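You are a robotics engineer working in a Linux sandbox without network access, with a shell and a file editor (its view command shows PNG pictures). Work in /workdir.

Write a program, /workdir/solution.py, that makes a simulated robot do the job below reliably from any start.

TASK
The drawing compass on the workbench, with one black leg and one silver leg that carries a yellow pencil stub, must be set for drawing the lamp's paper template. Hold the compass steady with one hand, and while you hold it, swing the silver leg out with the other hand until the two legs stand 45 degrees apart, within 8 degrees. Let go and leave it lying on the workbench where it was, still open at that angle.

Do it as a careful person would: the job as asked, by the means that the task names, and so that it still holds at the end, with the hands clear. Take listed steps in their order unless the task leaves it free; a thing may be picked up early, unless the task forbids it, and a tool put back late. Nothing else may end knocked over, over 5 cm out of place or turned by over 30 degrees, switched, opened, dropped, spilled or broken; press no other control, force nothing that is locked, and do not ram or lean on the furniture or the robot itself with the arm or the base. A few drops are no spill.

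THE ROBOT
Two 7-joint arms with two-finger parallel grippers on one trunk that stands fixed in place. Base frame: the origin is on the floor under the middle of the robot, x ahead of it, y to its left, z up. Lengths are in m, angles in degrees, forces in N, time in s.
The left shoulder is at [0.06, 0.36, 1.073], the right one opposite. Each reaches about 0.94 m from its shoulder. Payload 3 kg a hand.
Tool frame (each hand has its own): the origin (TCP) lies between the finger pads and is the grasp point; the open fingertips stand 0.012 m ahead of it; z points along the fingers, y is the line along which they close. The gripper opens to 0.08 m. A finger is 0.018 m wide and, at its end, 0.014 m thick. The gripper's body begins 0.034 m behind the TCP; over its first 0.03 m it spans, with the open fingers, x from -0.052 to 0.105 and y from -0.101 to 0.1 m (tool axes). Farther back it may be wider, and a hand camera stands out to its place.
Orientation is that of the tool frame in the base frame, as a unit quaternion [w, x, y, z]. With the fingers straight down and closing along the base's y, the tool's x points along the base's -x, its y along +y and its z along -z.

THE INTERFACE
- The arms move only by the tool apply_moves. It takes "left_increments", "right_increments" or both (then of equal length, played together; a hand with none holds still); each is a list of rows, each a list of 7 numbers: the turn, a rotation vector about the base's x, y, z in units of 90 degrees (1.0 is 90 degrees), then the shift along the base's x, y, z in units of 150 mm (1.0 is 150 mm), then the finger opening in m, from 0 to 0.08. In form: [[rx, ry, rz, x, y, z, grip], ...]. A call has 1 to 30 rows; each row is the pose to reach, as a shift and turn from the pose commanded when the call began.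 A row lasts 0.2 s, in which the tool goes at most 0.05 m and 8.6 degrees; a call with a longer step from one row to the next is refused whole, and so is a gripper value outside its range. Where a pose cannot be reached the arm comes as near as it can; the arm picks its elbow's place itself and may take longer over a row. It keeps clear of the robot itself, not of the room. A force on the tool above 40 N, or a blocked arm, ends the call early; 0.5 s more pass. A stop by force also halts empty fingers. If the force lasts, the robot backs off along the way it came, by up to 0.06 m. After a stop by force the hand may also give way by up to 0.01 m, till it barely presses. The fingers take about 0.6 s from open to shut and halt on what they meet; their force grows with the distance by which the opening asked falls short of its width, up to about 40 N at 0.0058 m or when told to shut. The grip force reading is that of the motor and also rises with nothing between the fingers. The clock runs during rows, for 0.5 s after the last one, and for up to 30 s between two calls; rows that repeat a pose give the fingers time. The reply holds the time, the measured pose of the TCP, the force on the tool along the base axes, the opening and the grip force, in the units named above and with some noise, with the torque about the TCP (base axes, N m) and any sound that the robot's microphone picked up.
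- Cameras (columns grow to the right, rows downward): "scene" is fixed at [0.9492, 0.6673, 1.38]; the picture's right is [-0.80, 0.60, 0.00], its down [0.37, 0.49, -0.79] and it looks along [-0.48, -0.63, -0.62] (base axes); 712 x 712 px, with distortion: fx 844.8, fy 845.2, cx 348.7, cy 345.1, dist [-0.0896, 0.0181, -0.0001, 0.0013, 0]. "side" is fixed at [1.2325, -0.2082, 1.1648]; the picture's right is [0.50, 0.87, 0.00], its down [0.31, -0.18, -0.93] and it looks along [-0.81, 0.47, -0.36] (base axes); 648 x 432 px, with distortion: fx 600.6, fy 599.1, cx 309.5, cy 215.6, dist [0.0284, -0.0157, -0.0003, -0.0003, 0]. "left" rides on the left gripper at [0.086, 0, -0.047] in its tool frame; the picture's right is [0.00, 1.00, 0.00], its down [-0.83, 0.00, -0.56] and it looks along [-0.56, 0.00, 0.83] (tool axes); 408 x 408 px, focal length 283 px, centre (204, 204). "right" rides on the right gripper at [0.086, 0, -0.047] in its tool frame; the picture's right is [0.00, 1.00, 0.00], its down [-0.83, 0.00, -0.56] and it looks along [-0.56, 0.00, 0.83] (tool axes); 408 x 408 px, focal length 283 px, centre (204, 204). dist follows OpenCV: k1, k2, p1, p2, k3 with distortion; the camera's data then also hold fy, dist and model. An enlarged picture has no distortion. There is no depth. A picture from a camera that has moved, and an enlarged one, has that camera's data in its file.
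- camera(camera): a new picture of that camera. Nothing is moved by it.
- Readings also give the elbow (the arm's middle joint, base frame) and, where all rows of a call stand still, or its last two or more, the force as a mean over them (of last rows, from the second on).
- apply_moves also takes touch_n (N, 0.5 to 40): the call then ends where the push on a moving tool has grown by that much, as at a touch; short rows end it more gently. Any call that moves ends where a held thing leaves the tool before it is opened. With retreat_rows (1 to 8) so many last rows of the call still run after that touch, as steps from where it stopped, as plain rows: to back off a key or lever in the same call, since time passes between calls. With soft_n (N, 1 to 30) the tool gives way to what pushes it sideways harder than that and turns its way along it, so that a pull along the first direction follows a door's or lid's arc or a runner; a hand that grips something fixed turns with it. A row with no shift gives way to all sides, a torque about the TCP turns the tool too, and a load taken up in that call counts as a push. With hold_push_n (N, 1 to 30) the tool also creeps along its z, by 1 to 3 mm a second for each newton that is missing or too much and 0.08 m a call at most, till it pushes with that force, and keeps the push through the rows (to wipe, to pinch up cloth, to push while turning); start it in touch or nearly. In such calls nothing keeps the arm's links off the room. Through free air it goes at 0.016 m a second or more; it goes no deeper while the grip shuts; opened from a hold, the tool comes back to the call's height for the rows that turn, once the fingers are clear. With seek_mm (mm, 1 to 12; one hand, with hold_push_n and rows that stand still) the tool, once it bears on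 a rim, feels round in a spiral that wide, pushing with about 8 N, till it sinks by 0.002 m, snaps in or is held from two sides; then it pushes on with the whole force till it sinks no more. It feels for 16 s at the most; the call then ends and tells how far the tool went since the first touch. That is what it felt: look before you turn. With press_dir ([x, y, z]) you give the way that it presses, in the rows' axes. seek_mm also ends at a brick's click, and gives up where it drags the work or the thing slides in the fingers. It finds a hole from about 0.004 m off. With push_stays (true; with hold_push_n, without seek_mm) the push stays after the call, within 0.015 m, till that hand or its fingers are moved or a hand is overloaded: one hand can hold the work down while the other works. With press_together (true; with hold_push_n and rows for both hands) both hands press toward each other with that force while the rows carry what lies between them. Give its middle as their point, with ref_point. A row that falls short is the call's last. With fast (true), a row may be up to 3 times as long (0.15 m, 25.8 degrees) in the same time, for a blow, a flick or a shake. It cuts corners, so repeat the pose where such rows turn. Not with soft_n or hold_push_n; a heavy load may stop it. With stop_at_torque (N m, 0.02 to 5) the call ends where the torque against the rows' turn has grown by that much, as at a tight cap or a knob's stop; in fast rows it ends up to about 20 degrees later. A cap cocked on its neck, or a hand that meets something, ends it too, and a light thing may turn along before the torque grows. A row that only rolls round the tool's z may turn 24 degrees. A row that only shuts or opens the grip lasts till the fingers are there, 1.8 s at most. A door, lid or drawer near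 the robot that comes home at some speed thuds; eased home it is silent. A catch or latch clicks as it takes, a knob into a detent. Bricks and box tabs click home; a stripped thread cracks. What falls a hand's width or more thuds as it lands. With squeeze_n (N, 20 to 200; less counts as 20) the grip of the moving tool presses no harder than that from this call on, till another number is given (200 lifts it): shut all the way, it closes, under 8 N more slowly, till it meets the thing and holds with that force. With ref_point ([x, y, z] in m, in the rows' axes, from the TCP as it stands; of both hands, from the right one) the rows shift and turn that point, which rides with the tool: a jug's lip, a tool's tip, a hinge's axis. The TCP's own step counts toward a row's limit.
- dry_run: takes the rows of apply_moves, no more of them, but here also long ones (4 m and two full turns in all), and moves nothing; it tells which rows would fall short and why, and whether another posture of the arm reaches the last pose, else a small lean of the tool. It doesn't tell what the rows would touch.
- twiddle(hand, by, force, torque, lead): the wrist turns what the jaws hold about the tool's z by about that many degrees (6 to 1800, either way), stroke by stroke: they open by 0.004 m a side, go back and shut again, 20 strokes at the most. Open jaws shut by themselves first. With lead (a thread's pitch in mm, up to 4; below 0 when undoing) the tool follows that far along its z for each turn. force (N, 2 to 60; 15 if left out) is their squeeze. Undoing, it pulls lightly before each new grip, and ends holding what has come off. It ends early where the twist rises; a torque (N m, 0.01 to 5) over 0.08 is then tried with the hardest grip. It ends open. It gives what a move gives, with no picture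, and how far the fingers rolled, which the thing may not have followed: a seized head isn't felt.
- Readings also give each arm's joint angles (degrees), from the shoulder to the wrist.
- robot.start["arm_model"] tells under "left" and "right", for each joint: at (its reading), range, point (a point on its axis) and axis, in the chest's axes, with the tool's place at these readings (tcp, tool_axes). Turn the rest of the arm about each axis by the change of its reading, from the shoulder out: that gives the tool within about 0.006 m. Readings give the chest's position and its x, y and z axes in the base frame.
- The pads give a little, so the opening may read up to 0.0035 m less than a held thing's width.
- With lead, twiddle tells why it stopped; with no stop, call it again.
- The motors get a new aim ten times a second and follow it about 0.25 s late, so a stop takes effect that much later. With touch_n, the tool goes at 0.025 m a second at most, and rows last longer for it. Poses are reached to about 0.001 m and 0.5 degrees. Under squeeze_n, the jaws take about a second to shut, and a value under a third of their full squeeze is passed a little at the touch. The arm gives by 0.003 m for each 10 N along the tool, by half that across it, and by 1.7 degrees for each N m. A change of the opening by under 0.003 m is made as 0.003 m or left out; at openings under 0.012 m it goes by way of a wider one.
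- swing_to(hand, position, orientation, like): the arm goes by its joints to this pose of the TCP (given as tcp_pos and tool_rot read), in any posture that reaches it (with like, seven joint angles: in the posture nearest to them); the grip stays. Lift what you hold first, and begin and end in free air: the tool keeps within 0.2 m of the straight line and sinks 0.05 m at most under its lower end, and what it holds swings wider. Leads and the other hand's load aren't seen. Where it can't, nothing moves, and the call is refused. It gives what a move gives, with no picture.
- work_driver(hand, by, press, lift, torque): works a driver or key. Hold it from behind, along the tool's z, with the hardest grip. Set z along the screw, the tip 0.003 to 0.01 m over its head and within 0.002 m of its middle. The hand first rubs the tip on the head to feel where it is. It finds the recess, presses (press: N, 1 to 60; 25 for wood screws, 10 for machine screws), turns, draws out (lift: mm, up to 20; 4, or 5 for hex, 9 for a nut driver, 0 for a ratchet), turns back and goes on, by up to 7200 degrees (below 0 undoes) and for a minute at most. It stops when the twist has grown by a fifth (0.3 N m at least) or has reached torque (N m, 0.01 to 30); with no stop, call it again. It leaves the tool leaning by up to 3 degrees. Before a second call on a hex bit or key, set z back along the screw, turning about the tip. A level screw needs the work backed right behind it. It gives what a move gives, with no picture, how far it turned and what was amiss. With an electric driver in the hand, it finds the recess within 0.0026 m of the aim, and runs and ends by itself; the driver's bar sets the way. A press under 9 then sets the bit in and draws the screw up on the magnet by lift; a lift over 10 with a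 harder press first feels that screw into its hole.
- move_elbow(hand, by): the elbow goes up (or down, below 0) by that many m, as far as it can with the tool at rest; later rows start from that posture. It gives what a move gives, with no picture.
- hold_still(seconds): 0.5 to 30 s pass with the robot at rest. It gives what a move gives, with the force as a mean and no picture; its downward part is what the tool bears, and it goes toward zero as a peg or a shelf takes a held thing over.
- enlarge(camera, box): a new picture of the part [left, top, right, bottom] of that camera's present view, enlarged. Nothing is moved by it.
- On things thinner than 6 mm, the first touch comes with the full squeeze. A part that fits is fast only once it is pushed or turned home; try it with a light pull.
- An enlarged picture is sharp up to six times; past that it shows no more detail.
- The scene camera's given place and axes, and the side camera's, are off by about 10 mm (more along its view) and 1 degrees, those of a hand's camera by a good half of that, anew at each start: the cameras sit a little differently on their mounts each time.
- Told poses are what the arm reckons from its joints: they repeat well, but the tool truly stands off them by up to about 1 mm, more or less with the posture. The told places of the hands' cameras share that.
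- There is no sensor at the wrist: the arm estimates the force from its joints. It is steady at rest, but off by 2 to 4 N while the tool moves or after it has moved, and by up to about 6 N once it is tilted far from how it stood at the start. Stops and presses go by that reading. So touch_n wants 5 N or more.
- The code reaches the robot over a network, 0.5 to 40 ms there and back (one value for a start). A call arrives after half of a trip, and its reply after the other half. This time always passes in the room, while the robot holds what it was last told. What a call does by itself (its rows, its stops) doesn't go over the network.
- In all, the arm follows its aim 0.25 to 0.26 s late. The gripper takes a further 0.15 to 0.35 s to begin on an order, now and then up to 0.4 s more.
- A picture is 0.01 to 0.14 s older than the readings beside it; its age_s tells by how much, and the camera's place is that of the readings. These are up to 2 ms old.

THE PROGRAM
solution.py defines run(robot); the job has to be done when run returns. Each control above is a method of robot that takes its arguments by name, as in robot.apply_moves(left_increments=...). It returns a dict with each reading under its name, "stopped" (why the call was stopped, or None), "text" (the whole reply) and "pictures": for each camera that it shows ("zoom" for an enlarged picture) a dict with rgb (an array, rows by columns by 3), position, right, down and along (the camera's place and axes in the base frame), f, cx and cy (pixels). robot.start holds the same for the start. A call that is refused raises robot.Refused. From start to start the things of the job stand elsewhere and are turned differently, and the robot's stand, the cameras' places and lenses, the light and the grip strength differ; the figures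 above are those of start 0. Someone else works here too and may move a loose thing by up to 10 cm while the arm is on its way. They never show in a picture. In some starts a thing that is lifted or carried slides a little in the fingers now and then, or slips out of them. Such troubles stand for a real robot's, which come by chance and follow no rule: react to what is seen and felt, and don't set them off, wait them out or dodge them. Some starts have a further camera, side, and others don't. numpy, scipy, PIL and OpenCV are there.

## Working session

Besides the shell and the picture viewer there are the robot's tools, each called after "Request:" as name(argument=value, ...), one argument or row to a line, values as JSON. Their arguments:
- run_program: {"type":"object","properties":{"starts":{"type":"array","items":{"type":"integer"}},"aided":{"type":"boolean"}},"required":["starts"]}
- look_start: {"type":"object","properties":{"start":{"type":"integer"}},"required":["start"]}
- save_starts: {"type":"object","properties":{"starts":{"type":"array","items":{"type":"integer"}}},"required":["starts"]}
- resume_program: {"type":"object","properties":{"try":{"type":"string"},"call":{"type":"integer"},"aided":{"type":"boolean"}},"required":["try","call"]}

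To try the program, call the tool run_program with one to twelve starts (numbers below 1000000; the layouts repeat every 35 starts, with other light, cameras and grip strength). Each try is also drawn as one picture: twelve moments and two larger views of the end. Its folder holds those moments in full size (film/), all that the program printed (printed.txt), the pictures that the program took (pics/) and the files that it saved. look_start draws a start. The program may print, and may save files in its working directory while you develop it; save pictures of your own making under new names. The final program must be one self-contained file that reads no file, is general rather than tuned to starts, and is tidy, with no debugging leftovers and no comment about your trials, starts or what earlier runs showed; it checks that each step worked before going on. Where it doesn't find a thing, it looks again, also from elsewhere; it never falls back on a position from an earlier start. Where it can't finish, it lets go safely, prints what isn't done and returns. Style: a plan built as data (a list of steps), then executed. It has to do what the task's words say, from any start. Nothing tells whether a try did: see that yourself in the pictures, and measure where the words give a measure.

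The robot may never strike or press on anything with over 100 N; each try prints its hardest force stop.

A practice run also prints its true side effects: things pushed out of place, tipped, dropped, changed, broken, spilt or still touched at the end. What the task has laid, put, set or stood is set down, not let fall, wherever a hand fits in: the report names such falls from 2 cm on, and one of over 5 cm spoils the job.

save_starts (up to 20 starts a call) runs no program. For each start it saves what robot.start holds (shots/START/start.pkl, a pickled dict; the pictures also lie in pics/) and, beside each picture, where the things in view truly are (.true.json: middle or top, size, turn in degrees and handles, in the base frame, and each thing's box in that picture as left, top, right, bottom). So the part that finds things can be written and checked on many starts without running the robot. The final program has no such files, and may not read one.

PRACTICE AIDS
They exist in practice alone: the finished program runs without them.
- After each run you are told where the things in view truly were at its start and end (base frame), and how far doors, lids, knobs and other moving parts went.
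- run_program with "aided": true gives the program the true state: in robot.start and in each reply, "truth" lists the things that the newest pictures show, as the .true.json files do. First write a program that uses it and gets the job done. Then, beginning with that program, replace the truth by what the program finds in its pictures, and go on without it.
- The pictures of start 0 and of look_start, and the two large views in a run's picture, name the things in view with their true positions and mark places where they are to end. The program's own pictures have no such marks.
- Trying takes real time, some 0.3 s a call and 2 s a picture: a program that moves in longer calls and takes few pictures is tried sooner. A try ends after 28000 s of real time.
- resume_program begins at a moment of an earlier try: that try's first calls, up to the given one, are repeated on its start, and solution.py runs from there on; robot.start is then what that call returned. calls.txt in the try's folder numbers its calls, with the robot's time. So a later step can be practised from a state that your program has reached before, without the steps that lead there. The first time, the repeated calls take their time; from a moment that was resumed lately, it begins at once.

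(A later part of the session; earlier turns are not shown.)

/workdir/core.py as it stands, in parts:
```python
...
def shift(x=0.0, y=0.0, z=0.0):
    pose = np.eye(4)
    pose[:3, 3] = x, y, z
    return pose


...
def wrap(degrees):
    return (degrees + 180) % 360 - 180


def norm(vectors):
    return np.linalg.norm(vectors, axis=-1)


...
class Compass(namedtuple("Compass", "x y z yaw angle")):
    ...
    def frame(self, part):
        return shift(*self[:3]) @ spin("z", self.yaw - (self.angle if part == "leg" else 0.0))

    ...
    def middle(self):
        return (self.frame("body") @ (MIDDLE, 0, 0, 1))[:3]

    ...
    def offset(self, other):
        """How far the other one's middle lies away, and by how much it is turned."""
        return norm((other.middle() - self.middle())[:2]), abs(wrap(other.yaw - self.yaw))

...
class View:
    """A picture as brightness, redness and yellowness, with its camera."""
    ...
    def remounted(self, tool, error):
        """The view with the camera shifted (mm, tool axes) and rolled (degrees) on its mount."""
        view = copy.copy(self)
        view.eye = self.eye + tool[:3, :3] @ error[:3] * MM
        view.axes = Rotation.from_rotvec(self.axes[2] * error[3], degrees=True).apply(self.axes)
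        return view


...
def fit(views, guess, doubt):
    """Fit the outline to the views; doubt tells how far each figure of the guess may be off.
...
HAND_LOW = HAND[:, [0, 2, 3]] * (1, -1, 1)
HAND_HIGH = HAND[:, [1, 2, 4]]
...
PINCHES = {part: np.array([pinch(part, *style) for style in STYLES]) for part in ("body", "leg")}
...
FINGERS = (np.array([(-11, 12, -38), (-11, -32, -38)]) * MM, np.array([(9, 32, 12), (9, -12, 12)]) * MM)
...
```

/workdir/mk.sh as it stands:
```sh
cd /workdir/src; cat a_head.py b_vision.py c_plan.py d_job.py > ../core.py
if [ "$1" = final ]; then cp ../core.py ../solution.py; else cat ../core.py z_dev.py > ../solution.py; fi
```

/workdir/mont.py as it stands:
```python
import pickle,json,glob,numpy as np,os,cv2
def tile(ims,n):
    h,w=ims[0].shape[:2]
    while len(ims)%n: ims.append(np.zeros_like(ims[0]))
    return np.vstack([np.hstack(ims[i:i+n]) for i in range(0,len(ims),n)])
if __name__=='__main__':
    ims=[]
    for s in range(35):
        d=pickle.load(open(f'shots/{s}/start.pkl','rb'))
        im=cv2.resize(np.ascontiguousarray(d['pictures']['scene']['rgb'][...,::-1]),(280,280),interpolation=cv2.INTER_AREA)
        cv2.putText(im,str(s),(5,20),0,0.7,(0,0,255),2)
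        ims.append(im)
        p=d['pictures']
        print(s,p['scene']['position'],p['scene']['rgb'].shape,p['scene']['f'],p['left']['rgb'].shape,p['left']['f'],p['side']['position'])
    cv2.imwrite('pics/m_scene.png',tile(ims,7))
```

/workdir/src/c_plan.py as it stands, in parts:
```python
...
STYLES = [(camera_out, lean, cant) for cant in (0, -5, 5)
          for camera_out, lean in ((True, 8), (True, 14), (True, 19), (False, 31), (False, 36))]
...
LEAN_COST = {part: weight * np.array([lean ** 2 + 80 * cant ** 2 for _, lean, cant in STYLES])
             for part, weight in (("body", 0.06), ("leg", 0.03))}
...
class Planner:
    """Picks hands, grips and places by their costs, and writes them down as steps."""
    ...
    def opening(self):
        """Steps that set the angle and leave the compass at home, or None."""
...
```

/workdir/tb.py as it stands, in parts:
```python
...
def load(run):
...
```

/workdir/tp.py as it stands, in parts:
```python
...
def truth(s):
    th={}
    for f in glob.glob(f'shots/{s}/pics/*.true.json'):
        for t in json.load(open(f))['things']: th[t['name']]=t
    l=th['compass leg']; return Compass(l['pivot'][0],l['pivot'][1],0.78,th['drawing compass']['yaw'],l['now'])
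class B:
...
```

```bash
cd /workdir && cat tb.py tp.py tl.py; cat shots/0/pics/*scene*.true.json 2>/dev/null | head -80 || ls shots/0
```

```text
import sys,pickle
from core import *
from mont import tile
def load(run):
    L=pickle.load(open(f'runs/{run}/log.pkl','rb')); out=[]
    for i,e in enumerate(L):
        if e[0]=='pic':
            d=dict(cam=e[1],pic=e[2],truth=Compass(*e[3]) if e[3] else None)
            if i+1<len(L) and L[i+1][0]=='look': d.update(hand=L[i+1][1],tool=L[i+1][2],other=L[i+1][3],width=L[i+1][4],error=L[i+1][5])
            if i+2<len(L) and L[i+2][0]=='fit' and L[i+2][1]==1 and 'hand' in d: d.update(guess=Compass(*L[i+2][2]),score=L[i+2][4],got=Compass(*L[i+2][5]))
            out.append(d)
    return out
if __name__=='__main__':
    ims=[]
    for run in sys.argv[1:]:
        D=[d for d in load(run) if 'hand' in d][:3][::-1]; V=[View(d['pic']).remounted(d['tool'],D[0]['error']) for d in D]
        c=D[0]['truth']._replace(z=0.782); B=Bench(V,c); im=cv2.resize(D[0]['pic']['rgb'][...,::-1],None,fx=1.5,fy=1.5)
        for p in B.things:
            h=(p[2]-c.z); u=V[0].project(p)*1.5; cv2.circle(im,(int(u[0]),int(u[1])),0,(0,0,255) if h>.05 else (0,200,255) if h>.012 else (255,0,0),-1)
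        a,b=(V[0].project(B.edge+k*np.cross(B.inward,UP))*1.5 for k in (-.3,.3)); cv2.line(im,tuple(a.astype(int)),tuple(b.astype(int)),(0,255,0),1)
        cv2.putText(im,run,(5,15),0,.5,(0,255,255)); ims.append(im)
    cv2.imwrite('pics/z.png',tile(ims,min(3,len(ims))))
import json,glob,time,sys,pickle
from core import *
def truth(s):
    th={}
    for f in glob.glob(f'shots/{s}/pics/*.true.json'):
        for t in json.load(open(f))['things']: th[t['name']]=t
    l=th['compass leg']; return Compass(l['pivot'][0],l['pivot'][1],0.78,th['drawing compass']['yaw'],l['now'])
class B:
    def __init__(s,e): s.e=e
    def inside(s,p): return p[0]-s.e
    def crowding(s,P): return np.zeros(P.shape[:-2])
def g(x):
    if isinstance(x,Grip): return f"{x.hand[0]}:{x.part}:{'out' if STYLES[x.style][0] else 'in'}{STYLES[x.style][1]}{'c%d'%STYLES[x.style][2] if STYLES[x.style][2] else ''}"
    if isinstance(x,Compass): return '(%.0f %.0f %.0f)'%(*(x.middle()-c.middle())[:2]*1e3,x.yaw-c.yaw)
    return x[0]
if __name__=='__main__':
  for s in map(int,sys.argv[1:]):
    c=truth(s); t=time.time(); P=Planner(B(0.83 if s==3 else 0.6),c,c,[]); st=P.opening()
    if st is None: print(s,'NONE',round(time.time()-t,1)); continue
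    print(s,np.round(c.middle()[:2],2),c.yaw,*[x[0]+' '+g(x[-1]) for x in st if x[0]!='swing'],'cost',round(P.best),'t',round(time.time()-t,1),flush=True)
import cv2,glob,sys,numpy as np
from mont import tile
def sheet(fs,out,n=3,W=620,H=480):
    ims=[]
    for f in fs:
        im=cv2.imread(f); c=np.zeros((H,W,3),np.uint8); s=min(W/im.shape[1],H/im.shape[0]); im=cv2.resize(im,None,fx=s,fy=s,interpolation=cv2.INTER_AREA if s<1 else cv2.INTER_CUBIC)[:H,:W]; c[:im.shape[0],:im.shape[1]]=im
        cv2.putText(c,'/'.join(f.split('/')[-3:]).replace('pics/',''),(4,14),0,0.45,(0,0,255),1); ims.append(c)
    cv2.imwrite(out,tile(ims,n))
if __name__=='__main__':
    sheet(sys.argv[4:],'pics/z.png',int(sys.argv[1]),int(sys.argv[2]),int(sys.argv[3]))
{"time_s": 0.0, "things": [{"name": "drawing compass", "centre": [0.766, 0.197, 0.786], "size": [0.167, 0.022, 0.012], "yaw": -155.0, "tilt": 0, "foot_top_z": [0.78, 0.792], "box": [148, 471, 257, 609]}, {"name": "compass leg", "centre": [0.743, 0.213, 0.786], "handles": [[0.743, 0.213, 0.786]], "moves": "turns", "axis": [0.0, 0.0, -1.0], "pivot": [0.813, 0.219, 0.786], "now": 12.0, "shut_open": [0.0, 75.0], "box": [186, 490, 291, 576]}]}
```

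```bash
cd /workdir && for d in runs/007_* runs/009_*; do echo == $d; grep -E "^plan \[\(|lead|Setback|Done" $d/printed.txt | sed -E "s/\('slide'[^)]*\)'\), //g; s/\('leave'[^)]*\),? ?//g; s/\('swing'[^)]*\),? ?//g" | cut -c1-170 | head -8; done
```

```text
== runs/007_start0
plan [('take', 'l:body:out0r0'), ('take', 'r:leg:out19r0'), ]
Setback: the right arm can't make that move.
plan [('take', 'l:leg:out19r0'), ('take', 'r:body:out14r0'), ]
Done: the compass lies in its place, open at 41 degrees.
== runs/007_start29
plan [('take', 'r:leg:out14r0'), ('take', 'l:body:in36r0'), ]
Done: the compass lies in its place, open at 42 degrees.
== runs/009_start1
plan [('take', 'l:body:out14'), ('take', 'r:leg:out19'), ]
    lead t=77.8 w=0.0054,0.0061 g=38.7,28.6 Mz=-0.25,-0.09 true=(0.789 0.093 -84 47) err=[-1.0, -1.3, 0.7, 3.2, 2.4]
    lead t=79.3 w=0.0054,0.0061 g=38.9,29.3 Mz=0.26,-0.24 true=(0.794 0.092 -81 47) err=[-2.3, -3.0, 0.7, 0.2, -1.6]
Done: the compass lies in its place, open at 47 degrees.
== runs/009_start10
plan [('take', 'l:body:out14'), ('take', 'r:leg:out19'), ]
Setback: the right hand has no proper hold.
plan [('take', 'l:body:out19'), ('take', 'r:leg:out14'), ]
    lead t=158.6 w=0.0057,0.0062 g=35.0,29.2 Mz=-0.59,0.07 true=(0.656 0.266 -78 43) err=[0.1, 1.3, 0.4, 4.8, 5.8]
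    lead t=160.1 w=0.0053,0.0062 g=34.7,30.0 Mz=-0.14,0.03 true=(0.660 0.265 -75 43) err=[-1.3, -0.4, 0.4, 1.8, 1.7]
Done: the compass lies in its place, open at 44 degrees.
== runs/009_start16
plan [('take', 'l:body:out14'), ('take', 'r:leg:out19'), ]
    lead t=81.8 w=0.0053,0.0059 g=44.4,27.1 Mz=-0.32,0.15 true=(0.793 0.002 -63 48) err=[1.5, -0.9, 0.1, 0.6, 1.0]
    lead t=83.3 w=0.0053,0.0059 g=43.7,27.6 Mz=0.29,0.0 true=(0.796 0.002 -61 47) err=[0.1, -1.3, 0.1, -1.4, -2.4]
Done: the compass lies in its place, open at 48 degrees.
== runs/009_start20
plan [('take', 'l:leg:out19'), ('take', 'r:body:out14'), ]
    lead t=82.5 w=0.006,0.0055 g=24.4,44.8 Mz=0.31,-0.51 true=(0.728 -0.130 142 46) err=[1.7, 0.7, 0.2, 2.2, 3.1]
    lead t=84.0 w=0.0059,0.0053 g=23.4,45.2 Mz=0.11,0.05 true=(0.726 -0.133 145 46) err=[1.4, -0.7, 0.2, -0.8, -0.9]
Done: the compass lies in its place, open at 46 degrees.
== runs/009_start25
plan [('take', 'l:leg:out19'), ('take', 'r:body:out8'), ]
    lead t=76.2 w=0.0061,0.0054 g=21.0,34.8 Mz=0.05,-0.09 true=(0.741 -0.044 135 48) err=[1.5, 0.7, 0.5, 1.5, 1.5]
    lead t=77.8 w=0.0061,0.0054 g=21.3,35.2 Mz=-0.04,0.34 true=(0.737 -0.045 137 47) err=[0.0, -0.8, 0.5, -0.5, -2.4]
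Done: the compass lies in its place, open at 47 degrees.
== runs/009_start26
plan [('take', 'r:body:out19'), ('take', 'l:leg:out14'), ]
    lead t=73.5 w=0.006,0.0054 g=27.3,45.2 Mz=0.09,-0.34 true=(0.678 0.108 78 45) err=[0.3, 0.9, 1.4, 3.7, 4.0]
    lead t=75.1 w=0.006,0.0051 g=27.6,45.1 Mz=-0.28,0.44 true=(0.673 0.111 81 45) err=[-1.3, -1.4, 1.4, 0.7, -0.1]
Done: the compass lies in its place, open at 45 degrees.
== runs/009_start3
plan [('take', 'r:leg:out14'), ('take', 'l:body:out19'), ]
Setback: the right hand didn't arrive (stopped in row 14 (right hand): the held thing left the tool; the commanded pose is now the measured one).
Setback while letting go: the right hand has no proper hold.
Setback: the compass is nowhere to be seen.
plan [('take', 'l:leg:out14'), ('take', 'r:body:out19'), ]
Setback: the left hand doesn't see the compass where it should be.
plan [('take', 'l:leg:out14c-5'), ('take', 'r:body:out19'), ]
Setback: the left hand doesn't see the compass where it should be.
== runs/009_start4
plan [('take', 'l:body:in31'), ('take', 'r:leg:out19'), ]
Setback: the right hand didn't arrive (stopped in row 25 (left hand): the held thing left the tool; the commanded pose is now the measured one).
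Setback while letting go: the left hand has no proper hold.
plan [('take', 'r:leg:out14'), ('take', 'l:body:out19'), ]
    lead t=158.8 w=0.0062,0.0064 g=34.9,22.6 Mz=-0.45,0.58 true=(0.783 0.087 -104 41) err=[2.3, 3.0, -0.5, 5.6, 7.8]
    lead t=160.3 w=0.0057,0.0062 g=35.0,22.6 Mz=-0.2,0.34 true=(0.786 0.085 -101 41) err=[1.7, 1.7, -0.5, 2.6, 3.7]
Done: the compass lies in its place, open at 42 degrees.
== runs/009_start5
plan [('take', 'l:body:out14'), ('take', 'r:leg:out19'), ]
Setback: the left hand has no proper hold.
plan [('take', 'l:body:out19'), ('take', 'r:leg:out14'), ]
    lead t=140.8 w=0.007,0.0058 g=31.1,28.6 Mz=-0.63,0.3 true=(0.664 0.136 -71 40) err=[0.9, 0.6, 0.1, 8.3, 9.2]
    lead t=142.4 w=0.0061,0.0058 g=31.1,28.4 Mz=-0.52,0.14 true=(0.668 0.137 -67 40) err=[-0.4, -0.0, 0.1, 4.3, 5.1]
plan [('take', 'l:body:out19'), ('take', 'r:leg:out14'), ]
    lead t=215.4 w=0.0064,0.0061 g=30.9,29.8 Mz=-0.43,0.21 true=(0.689 0.142 -55 42) err=[0.6, 1.4, 0.2, 5.6, 6.9]
    lead t=216.9 w=0.0058,0.0061 g=30.9,29.4 Mz=-0.26,0.1 true=(0.693 0.143 -52 42) err=[-0.6, -0.2, 0.2, 2.6, 2.8]
== runs/009_start6
plan [('take', 'l:leg:out19'), ('take', 'r:body:out14'), ]
    lead t=81.1 w=0.0059,0.0056 g=28.6,33.2 Mz=0.09,-0.39 true=(0.643 0.135 134 46) err=[0.4, 0.2, 0.6, 2.2, 2.6]
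    lead t=82.6 w=0.0059,0.0053 g=28.1,33.7 Mz=-0.1,0.2 true=(0.640 0.132 137 46) err=[0.3, -1.2, 0.6, -0.8, -1.4]
Done: the compass lies in its place, open at 47 degrees.
== runs/009_start7
plan [('take', 'l:body:out14'), ('take', 'r:leg:out19'), ]
    lead t=82.1 w=0.0059,0.0061 g=33.3,25.6 Mz=-0.47,0.29 true=(0.699 0.256 -87 43) err=[3.3, 2.6, 0.3, 3.1, 5.7]
    lead t=83.6 w=0.0056,0.0061 g=33.2,25.2 Mz=-0.08,0.16 true=(0.701 0.255 -85 43) err=[2.3, 1.6, 0.3, 1.1, 1.7]
Done: the compass lies in its place, open at 43 degrees.
== runs/009_start8
plan [('take', 'r:body:out14c5'), ('take', 'l:leg:out14'), ]
Setback: something is under the right hand's fingers.
plan [('take', 'r:body:out19c5'), ('take', 'l:leg:out14'), ]
Setback: something is under the right hand's fingers.
plan [('take', 'r:body:out8c5'), ('take', 'l:leg:out19'), ]
    lead t=165.3 w=0.006,0.0053 g=24.4,39.4 Mz=0.21,-0.63 true=(0.745 0.003 125 43) err=[0.5, -0.2, 0.0, 5.9, 6.4]
    lead t=166.9 w=0.006,0.0049 g=23.3,39.1 Mz=-0.11,-0.44 true=(0.741 0.002 128 43) err=[-0.7, -1.8, 0.0, 2.9, 2.3]
Done: the compass lies in its place, open at 43 degrees.
```

```bash
cd /workdir && head -12 runs/009_start10/printed.txt | cut -c1-200; cat > th.py <<'E'
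import sys,glob,pickle
from core import *
from tb import load
def err(t,c,part):
    d=np.linalg.solve(t.frame(part),c.frame(part))
    P=PINCHES[part][1]; e=(d@P-P)[:3,3]*1e3
    return np.round([*e,wrap(c.yaw-t.yaw),c.angle-t.angle],1)
def hovers(pat):
    out=[]
    for run in sorted(glob.glob('runs/'+pat)):
        for d in load(run[5:]):
            if 'guess' in d and d['truth'] and d['width']<0.03 and d['truth'].offset(d['guess'])[0]<0.02:
                t=d['truth']; tip=(d['tool']@shift(z=0.06))[:3,3]
                d['part']=min(PINCHES,key=lambda p:norm((t.frame(p)@PINCHES[p][1])[:3,3]-tip)); d['run']=run[5:]
                v=View(d['pic']); v.blinds=[(d['other'],HAND_LOW,HAND_HIGH),(d['tool'],*FINGERS)]
                d['view']=v.remounted(d['tool'],d['error']); out.append(d)
    return out
if __name__=='__main__':
    for d in hovers(sys.argv[1]):
        t=d['truth']; row=[]
        for g,doubt in ((d['guess'],[0.01,0.01,0.001,5,2]),(d['guess'],[0.01,0.01,0.004,5,2]),(d['got']._replace(z=0.7803),[0.01,0.01,0.0001,5,2])):
            s,c=fit([d['view']],g,np.array(doubt)); row.append('%.2f %-28s'%(s,' '.join('%4.1f'%x for x in err(t,c,d['part']))))
        print('%-12s %-5s %-4s'%(d['run'],d['hand'],d['part']),'|'.join(row),flush=True)
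E
python th.py '009_*'
```

```text
    fit 1 score 0.86 guess [0.6, 0.3, -0.1, 0.3, 0.7] -> [0.1, -0.0, 0.4, 0.2, 0.4]
survey (0.701 0.287 7 12) err [0.1, -0.0, 0.4, 0.2, 0.4] edge 0.584 0.0 inside 0.112 things 11377 t 28.0
plan [('take', 'l:body:out14'), ('slide', 'l:body:out14', '(0.681 0.267 -73 12)'), ('take', 'r:leg:out19'), ('swing', 'r:leg:out19'), ('leave', 'right'), ('slide', 'l:body:out14', '(0.701 0.287 7 45)'
    fit 1 score 0.62 guess [0.1, -0.0, 0.4, 0.2, 0.4] -> [-0.6, 0.4, 0.6, 0.1, 0.4]
    feel -0.3
  take l:body:out14 t=46.3 w=0.0053,0.08 g=35.1,0.0 Mz=0.08,0.05 true=(0.701 0.288 7 12) err=[-0.7, -0.6, 0.3, 0.1, 0.4]
  slide l:body:out14 (0.681 0.267 -73 12) t=53.9 w=0.0053,0.08 g=34.8,0.0 Mz=0.18,-0.01 true=(0.681 0.268 -73 12) err=[0.4, -0.1, 0.3, 0.2, 0.4]
    fit 1 score 0.93 guess [0.4, -0.1, 0.3, 0.2, 0.4] -> [-2.6, -0.8, -0.1, 1.4, 0.7]
    feel 0.4
Setback: the right hand has no proper hold.
  leave right t=81.3 w=0.0053,0.0235 g=35.1,0.0 Mz=0.01,-0.05 true=(0.682 0.267 -73 12) err=[-3.8, -1.5, 0.3, 1.4, 0.6]
  slide l:body:out14 (0.701 0.287 7 12) t=88.7 w=0.0053,0.0235 g=35.0,0.0 Mz=0.08,-0.07 true=(0.704 0.287 6 12) err=[-3.0, -0.7, 0.3, 1.2, 0.6]
009_start1   left  body 0.52  1.3 -0.1 -0.9  0.8  0.8    |0.52  1.9 -0.1 -1.5  0.8  0.7    |0.50 -0.0 -0.1  0.3  0.8  0.8    
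009_start1   right leg  0.96 -1.4 -1.4 -0.2  1.2  0.1    |0.97 -1.7 -1.4 -0.3  1.2  0.1    |0.94 -0.7 -1.2  0.3  1.2 -0.1    
009_start10  left  body 0.62 -0.6  0.3  0.6  0.1  0.4    |0.62 -1.1  0.3  1.1  0.1  0.4    |0.63 -0.3  0.3  0.3  0.1  0.4    
009_start10  right leg  0.93 -2.2 -0.0 -0.1  1.4  0.7    |0.93 -3.1 -0.2 -0.6  1.4  0.9    |0.92 -1.8  0.1  0.3  1.5  0.6    
009_start10  left  body 0.64 -1.0  0.5  0.7 -0.3 -0.1    |0.64 -0.3  0.4 -0.1  0.0  0.2    |0.64 -0.8  0.4  0.3  0.0  0.3    
009_start10  right leg  0.97 -1.1 -0.7 -0.0  0.8  0.3    |0.97 -1.4 -0.8 -0.2  0.8  0.4    |0.98 -0.8 -0.7  0.3  0.8  0.3    
009_start16  left  body 0.54 -1.4 -0.1  1.2 -0.0  0.4    |0.54 -1.6 -0.1  1.3 -0.0  0.4    |0.50 -0.5 -0.0  0.3 -0.1  0.4    
009_start16  right leg  0.92  0.3 -2.2  0.5 -0.4  0.0    |0.92  1.0 -2.1  0.9 -0.4 -0.1    |0.93 -0.1 -2.2  0.3 -0.4  0.1    
009_start20  left  leg  0.88  0.7  1.5 -0.6  0.4 -0.1    |0.86  0.2  1.5 -0.9  0.5 -0.0    |0.88  2.3  1.7  0.3  0.5 -0.3    
009_start20  right body 0.47  1.5 -0.8 -0.4  0.2 -0.3    |0.47  3.4 -0.8 -2.0  0.3 -0.2    |0.42  0.6 -0.9  0.3  0.2 -0.3    
009_start25  left  leg  0.75 -0.1  1.3 -0.2  0.7 -0.6    |0.71 -3.5 -0.0 -2.4  0.7  0.4    |0.74  0.5  1.4  0.3  0.7 -0.8    
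009_start25  right body 0.43  0.8  1.2 -0.2  0.5 -0.6    |0.48  2.4  1.2 -2.0  0.5 -0.5    |0.45  0.3  1.2  0.3  0.5 -0.6    
009_start26  right body 0.55  3.4  0.1 -0.9  0.4  0.2    |0.63 -0.1 -0.2  1.6  0.3  0.1    |0.60  1.9 -0.1  0.3  0.4  0.2    
009_start26  left  leg  0.69 -0.9 -1.0  0.2  0.7  0.4    |0.72 -2.6 -1.3 -0.8  0.8  0.7    |0.70 -0.8 -1.0  0.3  0.7  0.3    
009_start3   right leg  0.68 -2.1  1.8 -4.2  0.4  0.5    |0.69  1.6  2.2 -1.0 -0.0 -0.4    |0.68  4.2  2.4  0.3 -0.1 -0.7    
009_start3   left  body 0.41 -0.4 -0.8  0.0  0.5  0.1    |0.44  2.4 -0.7 -2.4  0.5  0.5    |0.40 -0.8 -1.0  0.3  0.7  0.1    
009_start4   left  body 0.84 -2.3 -0.2 -0.7  0.3  0.1    |0.84 -2.4 -0.1 -0.5  0.3  0.1    |0.85 -2.7 -0.1  0.3  0.2 -0.0    
009_start4   right leg  0.92 -0.4  0.7 -0.4  0.1  0.1    |0.92 -0.1  0.8 -0.3  0.1  0.0    |0.92  1.0  0.9  0.3  0.1 -0.1    
009_start4   right leg  0.88 -1.2  2.6 -0.5  0.5 -0.4    |0.88  0.4  2.7  0.3  0.4 -0.6    |0.88  0.3  2.7  0.3  0.4 -0.6    
009_start4   left  body 0.51  1.2 -1.4 -0.7 -0.4 -1.2    |0.51  1.3 -1.4 -0.8 -0.4 -1.1    |0.51 -0.2 -1.4  0.3 -0.4 -1.5    
009_start5   left  body 0.35  4.3 -0.2 -3.1  1.1  0.5    |0.43  2.1 -0.2 -1.2  1.1  0.7    |0.39  0.5 -0.1  0.3  1.1  0.5    
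009_start5   right leg  0.87  0.7  0.0  0.0  0.8 -0.1    |0.85  0.2 -0.1 -0.3  0.8  0.0    |0.86  1.1  0.2  0.3  0.8 -0.2    
009_start5   left  body 0.53  4.6  0.4 -2.2  0.5  1.8    |0.54  6.7  0.3 -3.8  0.6  2.1    |0.45  1.6  0.5  0.3  0.6  2.2    
009_start5   right leg  0.93  1.1  0.1 -0.5  0.3 -0.8    |0.93 -0.2 -0.2 -1.3  0.4 -0.3    |0.91  2.4  0.5  0.3  0.3 -1.3    
009_start5   left  body 0.50  3.7 -0.3 -1.8  0.6  0.5    |0.49  2.7 -0.2 -1.1  0.6  0.4    |0.46  0.7 -0.1  0.3  0.5  0.2    
009_start5   right leg  0.96 -0.3 -0.9 -0.4 -0.4 -0.7    |0.96 -1.1 -1.0 -0.8 -0.3 -0.5    |0.96  0.7 -0.7  0.3 -0.7 -1.1    
009_start6   left  leg  0.72 -4.2 -0.4 -3.6  0.8  1.0    |0.67 -5.0 -0.6 -4.1  0.8  1.2    |0.73  3.0  1.2  0.3 -0.1 -0.6    
009_start6   right body 0.59  0.4  0.1  0.3  0.2 -0.2    |0.63  2.1  0.2 -1.3  0.3  0.1    |0.59  0.3  0.1  0.3  0.2 -0.3    
009_start7   left  body 0.58 -0.1 -1.3 -0.9 -0.2 -0.4    |0.56  0.0 -1.3 -0.9 -0.2 -0.4    |0.56 -1.5 -1.3  0.3 -0.3 -0.6    
009_start7   right leg  0.95 -0.1  0.5  0.8 -0.9 -0.2    |0.97  0.8  0.6  1.4 -0.9 -0.4    |0.94 -1.0  0.4  0.3 -0.9 -0.1    
009_start8   right body 0.64  4.3 -0.4 -5.2  0.7  0.5    |0.64  3.0 -0.3 -4.1  0.6  0.3    |0.56 -1.9  0.0  0.3  0.6  0.0    
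009_start8   right body 0.68  5.2 -0.0 -4.6  0.5  0.5    |0.68  4.7 -0.0 -4.2  0.5  0.4    |0.56 -1.3  0.3  0.3  0.5  0.1    
009_start8   right body 0.70  3.4 -0.5 -4.5  0.6  0.0    |0.67  2.3 -0.4 -3.3  0.6  0.0    |0.57 -1.0 -0.1  0.3  0.5  0.0    
009_start8   left  leg  0.67 -0.6  0.3 -0.8  0.9 -0.7    |0.73 -4.8 -0.2 -3.4  0.9  0.0    |0.66  0.8  0.5  0.3  0.7 -1.0    
```

```bash
cd /workdir && sh mk.sh && cat > tp2.py <<'E'
import sys
from tp import *
import tp,core
for i,(o,l,c_) in enumerate(STYLES):
    if not o or c_: LEAN_COST['body'][i]=np.inf
for s in map(int,sys.argv[1:]):
    c=tp.c=truth(s); t=time.time(); b=B(0.83 if s==3 else 0.6); P=Planner(b,c,c,[]); st=P.opening()
    if st is None: print(s,'NONE',np.round(c.middle()[:2],2),c.yaw,round(time.time()-t,1)); continue
    print(s,np.round(c.middle()[:2],2),c.yaw,*[x[0]+' '+g(x[-1]) for x in st if x[0]!='swing'],'cost',round(P.best),'t',round(time.time()-t,1),flush=True)
E
(python tp2.py $(seq 0 17) > /tmp/a.txt &  python tp2.py $(seq 18 34) > /tmp/b.txt; wait; cat /tmp/a.txt /tmp/b.txt)
```

```text
0 [0.77 0.2 ] -155.0 take l:leg:out19 slide (-60 -40 -100) take r:body:out14 leave r slide (0 0 0) leave l cost 335 t 1.4
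1 [0.83 0.11] -62.0 take l:body:out14 slide (-20 -20 -30) take r:leg:out19 leave r slide (0 0 0) leave l cost 207 t 0.7
2 [ 0.7 -0. ] -73.0 take l:body:out14 take r:leg:out19 leave r leave l cost 23 t 0.7
3 [ 0.85 -0.02] -103.0 take r:leg:out14 slide (-20 20 20) take l:body:out19 leave l slide (24 0 0) leave r cost 502 t 8.1
4 [0.86 0.05] -84.0 take r:leg:in36c5 slide (-100 0 30) take l:body:out19 leave r slide (0 -0 8) leave l cost 468 t 1.0
5 [0.68 0.15] -52.0 take l:body:out14 take r:leg:out19 leave r leave l cost 23 t 0.6
6 [0.78 0.17] 157.0 take l:leg:out14 slide (-60 -40 -50) take r:body:out19 leave r slide (0 0 0) leave l cost 284 t 0.8
7 [0.7  0.25] -173.0 take l:body:out14 slide (0 0 90) take r:leg:out19 leave r slide (0 0 0) leave l cost 259 t 0.9
8 [ 0.82 -0.02] 99.0 take l:leg:in36c-5 slide (-120 20 10) take r:body:out19 leave l slide (0 0 -8) leave r cost 425 t 0.9
9 [0.87 0.08] -39.0 take l:body:out14 slide (-60 -20 -40) take r:leg:out19 leave r slide (0 0 0) leave l cost 260 t 0.9
10 [0.7  0.29] 7.0 take l:body:out14 slide (-20 -20 -80) take r:leg:out19 leave r slide (0 0 0) leave l cost 283 t 1.4
11 [0.77 0.11] -171.0 take l:leg:out19 slide (-60 -20 -70) take r:body:out14 leave r slide (0 0 0) leave l cost 294 t 1.0
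12 [ 0.72 -0.11] 7.0 take l:body:out14 slide (0 0 -40) take r:leg:out19 leave r slide (0 0 0) leave l cost 196 t 0.7
13 [ 0.77 -0.04] -132.0 take r:leg:out19 slide (0 0 30) take l:body:out14 leave l slide (0 0 0) leave r cost 183 t 0.6
14 [0.67 0.11] -172.0 take l:leg:out19 slide (0 -0 -60) take r:body:out14 leave r slide (0 0 0) leave l cost 215 t 0.8
15 [ 0.71 -0.11] 142.0 take r:body:out14 take l:leg:out19 leave l leave r cost 23 t 0.6
16 [ 0.87 -0.04] -12.0 take l:body:out14 slide (-40 -0 -60) take r:leg:out19 leave r slide (0 0 0) leave l cost 265 t 1.0
17 [ 0.69 -0.07] -179.0 take l:leg:out19 slide (0 0 -30) take r:body:out14 leave r slide (0 0 0) leave l cost 179 t 0.7
18 [ 0.76 -0.1 ] 52.0 take r:body:out14 slide (-40 20 80) take l:leg:out19 leave l slide (0 0 0) leave r cost 283 t 1.1
19 [0.75 0.14] -49.0 take l:body:out14 slide (0 0 -20) take r:leg:out19 leave r slide (0 0 0) leave l cost 173 t 0.6
20 [ 0.81 -0.13] -166.0 take r:leg:out14 slide (0 0 100) take l:body:out19 leave l slide (0 0 0) leave r cost 268 t 0.8
21 [0.71 0.17] -141.0 take l:body:out14 slide (0 0 50) take r:leg:out19 leave r slide (0 0 0) leave l cost 210 t 0.7
22 [ 0.71 -0.18] -47.0 take l:body:out14 take r:leg:out19 leave r leave l cost 23 t 0.6
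23 [ 0.76 -0.08] 100.0 take r:body:out14 slide (-40 0 30) take l:leg:out19 leave l slide (0 0 0) leave r cost 219 t 0.7
24 [0.85 0.01] -55.0 take l:body:out14 slide (-40 0 -20) take r:leg:out19 leave r slide (0 0 0) leave l cost 207 t 0.7
25 [ 0.82 -0.  ] 145.0 take l:leg:out19 slide (-80 -40 -10) take r:body:out8 leave r slide (0 0 8) leave l cost 291 t 0.7
26 [0.67 0.11] 50.0 take r:body:out19 slide (0 0 30) take l:leg:out14 leave l slide (0 0 0) leave r cost 185 t 0.7
27 [ 0.71 -0.09] -169.0 take l:leg:out19 slide (0 0 -50) take r:body:out14 leave r slide (0 0 0) leave l cost 203 t 0.7
28 [0.76 0.09] 17.0 take l:body:out14 slide (0 0 -80) take r:leg:out19 leave r slide (0 0 0) leave l cost 240 t 0.9
29 [ 0.78 -0.02] -97.0 take l:body:out14 take r:leg:out19 leave r leave l cost 23 t 0.6
30 [0.71 0.18] 77.0 take r:body:out19 take l:leg:out14c-5 leave l leave r cost 93 t 0.6
31 [ 0.79 -0.08] 75.0 take r:body:out14 slide (-60 0 60) take l:leg:out19 leave l slide (0 0 0) leave r cost 278 t 1.0
32 [ 0.78 -0.15] -100.0 take r:leg:out14 slide (0 0 20) take l:body:out19 leave l slide (0 0 0) leave r cost 172 t 0.6
33 [0.79 0.09] -46.0 take l:body:out14 slide (0 0 -30) take r:leg:out19 leave r slide (0 0 0) leave l cost 179 t 0.6
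34 [0.73 0.15] -176.0 take l:leg:out14 slide (0 0 -80) take r:body:out19 leave r slide (0 0 0) leave l cost 257 t 0.8
```

```bash
cd /workdir && cat > tz.py <<'E'
import sys,glob,pickle
from core import *
from tb import load
def e(t,c):
    return ' '.join('%4.1f'%x for x in [*(c.middle()-t.middle())*1e3,wrap(c.yaw-t.yaw),c.angle-t.angle])
def surveys(pat):
    out=[]
    for run in sorted(glob.glob('runs/'+pat)):
        L=load(run[5:])
        for i,d in enumerate(L):
            if d['cam']=='zoom' and i>=3 and all('hand' in x for x in L[i-3:i]) and d['truth'] and d['truth'].x>0.65-0.2:
                S=L[i-3:i][::-1]; out.append(dict(run=run[5:],truth=d['truth'],hand=S[0]['hand'],error=S[0]['error'],tools=[x['tool'] for x in S],views=[View(x['pic']) for x in S],close=View(d['pic'])))
                if run.endswith('start3'): break
    return out
if __name__=='__main__':
  for s in surveys(sys.argv[1]):
    t=s['truth']; V=[v.remounted(T,s['error']) for v,T in zip(s['views'],s['tools'])]; C=s['close'].remounted(s['tools'][0],s['error'])
    s1,c1=fit(V,t,np.array([0.1,0.1,0.02,30,30])); s2,c2=fit([C],c1,np.array([0.01,0.01,0.001,10,10])); s3,c3=fit([C],c1,np.array([0.02,0.02,0.02,10,10]))
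    print('%-12s %-5s'%(s['run'],s['hand']),'%.2f'%s1,e(t,c1),'| %.2f'%s2,e(t,c2),'| %.2f'%s3,e(t,c3),'|',np.round(s['error'],1),flush=True)
E
python tz.py '009_*'
```

```text
009_start1   left  0.65 -0.0  0.1 -1.8 -0.2 -0.3 | 0.92 -0.4  0.3 -0.8  0.2  0.2 | 0.93 -1.3  0.5  1.5  0.2  0.1 | [-15.8  -2.9  11.9   0. ]
009_start1   left  0.82 -0.2  0.3 -3.8 -0.6 -0.4 | 0.96 -0.4  0.4 -2.7 -0.1  0.1 | 0.97 -2.0  0.3  1.2 -0.2 -0.1 | [-15.8  -3.1  12.    0. ]
009_start10  left  0.65  0.5  0.6 -0.1  0.3  0.7 | 0.86  0.1  0.1  0.4  0.2  0.4 | 0.87 -0.4  0.2  1.6  0.2  0.4 | [-8.3 -0.9  0.3 -0.2]
009_start10  left  0.68 -0.1  1.1  0.7  0.3  1.0 | 0.84 -0.7  0.4  0.9  0.2  0.4 | 0.83 -0.9  0.4  1.5  0.2  0.4 | [-8.4 -1.   0.3 -0.2]
009_start10  left  0.63  1.1  0.4 -0.8  0.6  0.4 | 0.88  0.6  0.0  0.1  0.5  0.4 | 0.91 -0.2  0.2  2.5  0.5  0.3 | [-8.4 -1.   0.4 -0.2]
009_start16  right 0.61  2.4  0.1  0.2 -0.7 -0.6 | 0.76  1.7 -0.4  1.0 -0.6  0.2 | 0.82  0.5 -0.9  3.5 -0.6  0.1 | [-5.6 -0.7  5.2  0.2]
009_start16  right 0.66  2.3  0.1 -0.4 -0.7  0.4 | 0.93  1.6  0.1  0.5 -0.5  0.2 | 0.93  0.8 -0.3  2.1 -0.5  0.1 | [-5.6 -0.6  5.3  0.2]
009_start20  right 0.68 -2.3 -0.3 -0.2  0.3  0.6 | 0.90 -1.1 -0.6 -0.3  0.3  0.0 | 0.90 -0.9 -0.6 -0.6  0.3  0.0 | [ 6.2  0.6 -7.3  0.1]
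009_start20  right 0.69 -1.3  0.4 -1.5 -0.1  1.4 | 0.90 -0.2  0.2 -1.2 -0.2  0.0 | 0.89 -0.7  0.1 -0.5 -0.2  0.0 | [ 6.3  0.5 -7.3  0.1]
009_start25  right 0.62 -0.1  1.0  0.4  0.4  1.5 | 0.82 -0.1  1.3  0.9  0.3  0.4 | 0.84 -0.7  1.0  2.1  0.3  0.3 | [-1.5  1.6 -4.4 -0.1]
009_start25  right 0.68 -0.2  1.2  1.3  0.6  1.6 | 0.86  0.0  1.2  1.5  0.1  0.2 | 0.85 -0.3  1.1  2.0  0.1  0.1 | [-1.6  1.5 -4.3 -0.2]
009_start26  left  0.79  1.9 -0.3 -2.7  0.9  1.2 | 0.86  1.5 -0.7 -2.0  0.8  0.4 | 0.89  0.2  0.1  1.0  0.8  0.2 | [-4.6 -2.9  8.1 -0.4]
009_start26  left  0.80  1.7 -0.8 -1.1  1.0  0.9 | 0.96  1.5 -0.9 -0.6  0.9  0.3 | 0.96  1.0 -0.6  0.6  0.9  0.2 | [-6.1 -3.6  9.2 -0.5]
009_start3   right 0.62  3.0 -0.3 -5.8 -0.0  0.4 | 0.75  2.6 -0.5 -5.4 -0.1  0.6 | 0.86 -1.7 -2.8  1.4 -0.2  0.2 | [-3.7 -2.3  0.8  0.6]
009_start4   left  0.90  2.2  0.1 -1.3  0.2 -0.0 | 0.97  2.1  0.0 -0.8  0.1  0.3 | 0.97  1.5  0.2  0.1  0.1  0.2 | [-0.2  0.6 -7.7  0. ]
009_start4   left  0.66  2.2 -0.2 -1.8  0.7 -0.1 | 0.76  2.2 -0.8 -1.3  0.6 -0.2 | 0.85  1.4 -0.6  0.7  0.5 -0.3 | [-0.3  0.6 -7.8 -0. ]
009_start4   left  0.88  2.9  0.5 -2.2  0.1  0.1 | 0.98  2.6  0.6 -1.5 -0.1  0.2 | 0.98  1.6  0.7  0.3 -0.1  0.1 | [-0.3  0.7 -7.9 -0. ]
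009_start5   left  0.51  5.4 -0.7 -3.9  0.1  0.3 | 0.75  5.5  0.3 -3.2  2.0  2.0 | 0.77  3.9  0.7  0.1  2.0  1.9 | [-4.9  2.7 -5.2 -0.6]
009_start5   left  0.65  3.1  0.3 -1.8 -0.2  0.4 | 0.96  2.8  0.5 -1.6  0.0  0.2 | 0.96  2.5  0.6 -1.0  0.0  0.1 | [-3.9  3.1 -5.9 -0.6]
009_start5   left  0.66  3.7  0.5 -3.2  0.1  0.6 | 0.87  2.6 -0.1 -2.3 -0.1  0.2 | 0.85  1.5  0.1  0.7 -0.1  0.0 | [-3.8  3.2 -6.  -0.6]
009_start5   left  0.59  5.3  0.8 -4.6  0.4  0.6 | 0.75  5.2  1.9 -4.2  2.0  1.9 | 0.84  2.1  0.9  0.8  0.4  0.1 | [-3.8  3.2 -6.  -0.5]
009_start6   left  0.52 -3.5  2.2 -3.0  0.2 -0.2 | 0.80 -3.3  1.1 -3.2  0.2 -0.1 | 0.80 -3.2  1.0 -3.5  0.2 -0.1 | [ 0.  -1.  -4.7 -0.1]
009_start6   left  0.69 -3.5  2.0 -4.2  0.4  1.0 | 0.92 -2.9  1.1 -4.1  0.6  0.4 | 0.92 -3.1  1.1 -3.9  0.6  0.4 | [ 0.1 -1.  -4.9 -0. ]
009_start7   left  0.68  2.1  1.1 -1.2 -0.1  0.4 | 0.94  2.2  0.7 -0.9 -0.2 -0.0 | 0.93  1.1  0.8  0.7 -0.2 -0.1 | [-0.8  2.4 -5.6 -0.6]
009_start7   left  0.71  2.5  1.0 -1.3 -0.1  0.3 | 0.97  2.4  0.7 -1.0 -0.1 -0.1 | 0.97  1.4  0.8  0.5 -0.2 -0.2 | [-0.8  2.3 -5.7 -0.6]
009_start8   right 0.69 -1.2  1.2 -6.8  1.0  1.1 | 0.97 -1.6  0.2 -5.8  0.8  0.2 | 0.98 -3.4 -0.3 -2.0  0.8 -0.0 | [ 1.6  1.3 -2.8  0.5]
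009_start8   right 0.71 -1.6  1.2 -6.0  0.9  1.2 | 0.94 -1.9  0.5 -5.0  0.8  0.2 | 0.97 -3.7  0.1 -1.2  0.7 -0.0 | [ 1.5  1.4 -3.   0.6]
009_start8   right 0.69 -1.6  1.3 -5.8  0.8  0.9 | 0.95 -1.8  0.4 -5.0  0.8  0.2 | 0.96 -3.5  0.2 -1.5  0.7 -0.0 | [ 1.4  1.5 -2.9  0.6]
009_start8   right 0.67 -1.2  1.0 -6.3  1.3  1.1 | 0.93 -1.2 -0.0 -5.6  1.1  0.0 | 0.96 -2.8 -0.2 -2.3  1.1 -0.1 | [ 1.3  1.5 -2.9  0.6]
```

```bash
cd /workdir && python - <<'E'
import json,glob
for s in range(35):
    th={}
    for f in glob.glob(f'shots/{s}/pics/*.true.json'):
        for t in json.load(open(f))['things']: th[t['name']]=t
    c,l=th['drawing compass'],th['compass leg']
    if c['tilt'] or s==3: print(s,c,l)
E
cat runs/009_start3/calls.txt | sed -n 18,45p | cut -c1-200; ls runs/009_start3/pics | head -30
```

```text
3 {'name': 'drawing compass', 'centre': [0.855, -0.02, 0.786], 'size': [0.167, 0.022, 0.012], 'yaw': -103.0, 'tilt': 4, 'foot_top_z': [0.778, 0.794], 'box': [13, 288, 106, 302]} {'name': 'compass leg', 'centre': [0.828, -0.029, 0.784], 'handles': [[0.828, -0.029, 0.784]], 'moves': 'turns', 'axis': [0.07, 0.0, -1.0], 'pivot': [0.866, 0.03, 0.787], 'now': 12.0, 'shut_open': [0.0, 75.0], 'box': [13, 272, 53, 286]}
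18 58.4 s apply_moves
19 58.5 s dry_run
20 61.2 s apply_moves
21 66.6 s apply_moves
22 66.6 s camera
23 69.7 s apply_moves
24 72.5 s apply_moves
25 73.4 s apply_moves
26 74.6 s apply_moves
27 75.5 s apply_moves
28 77.5 s apply_moves
29 77.5 s dry_run
30 80.5 s apply_moves
31 82.4 s apply_moves
32 84.8 s apply_moves
33 90.1 s apply_moves
34 90.2 s dry_run
35 93.1 s apply_moves
36 95.0 s apply_moves
37 97.2 s apply_moves
38 102.1 s apply_moves
39 106.2 s apply_moves
40 106.3 s camera
41 108.3 s apply_moves
42 108.3 s camera
43 110.0 s apply_moves
44 110.0 s camera
45 116.2 s apply_moves
000_left.json
000_left.png
000_right.json
000_right.png
000_scene.json
000_scene.png
000_side.json
000_side.png
001_scene.json
001_scene.png
005_right.json
005_right.png
007_right.json
007_right.png
010_right.json
010_right.png
011_zoom.json
011_zoom.png
016_right.json
016_right.png
029_left.json
029_left.png
053_right.json
053_right.png
055_right.json
055_right.png
057_right.json
057_right.png
060_scene.json
060_scene.png
```

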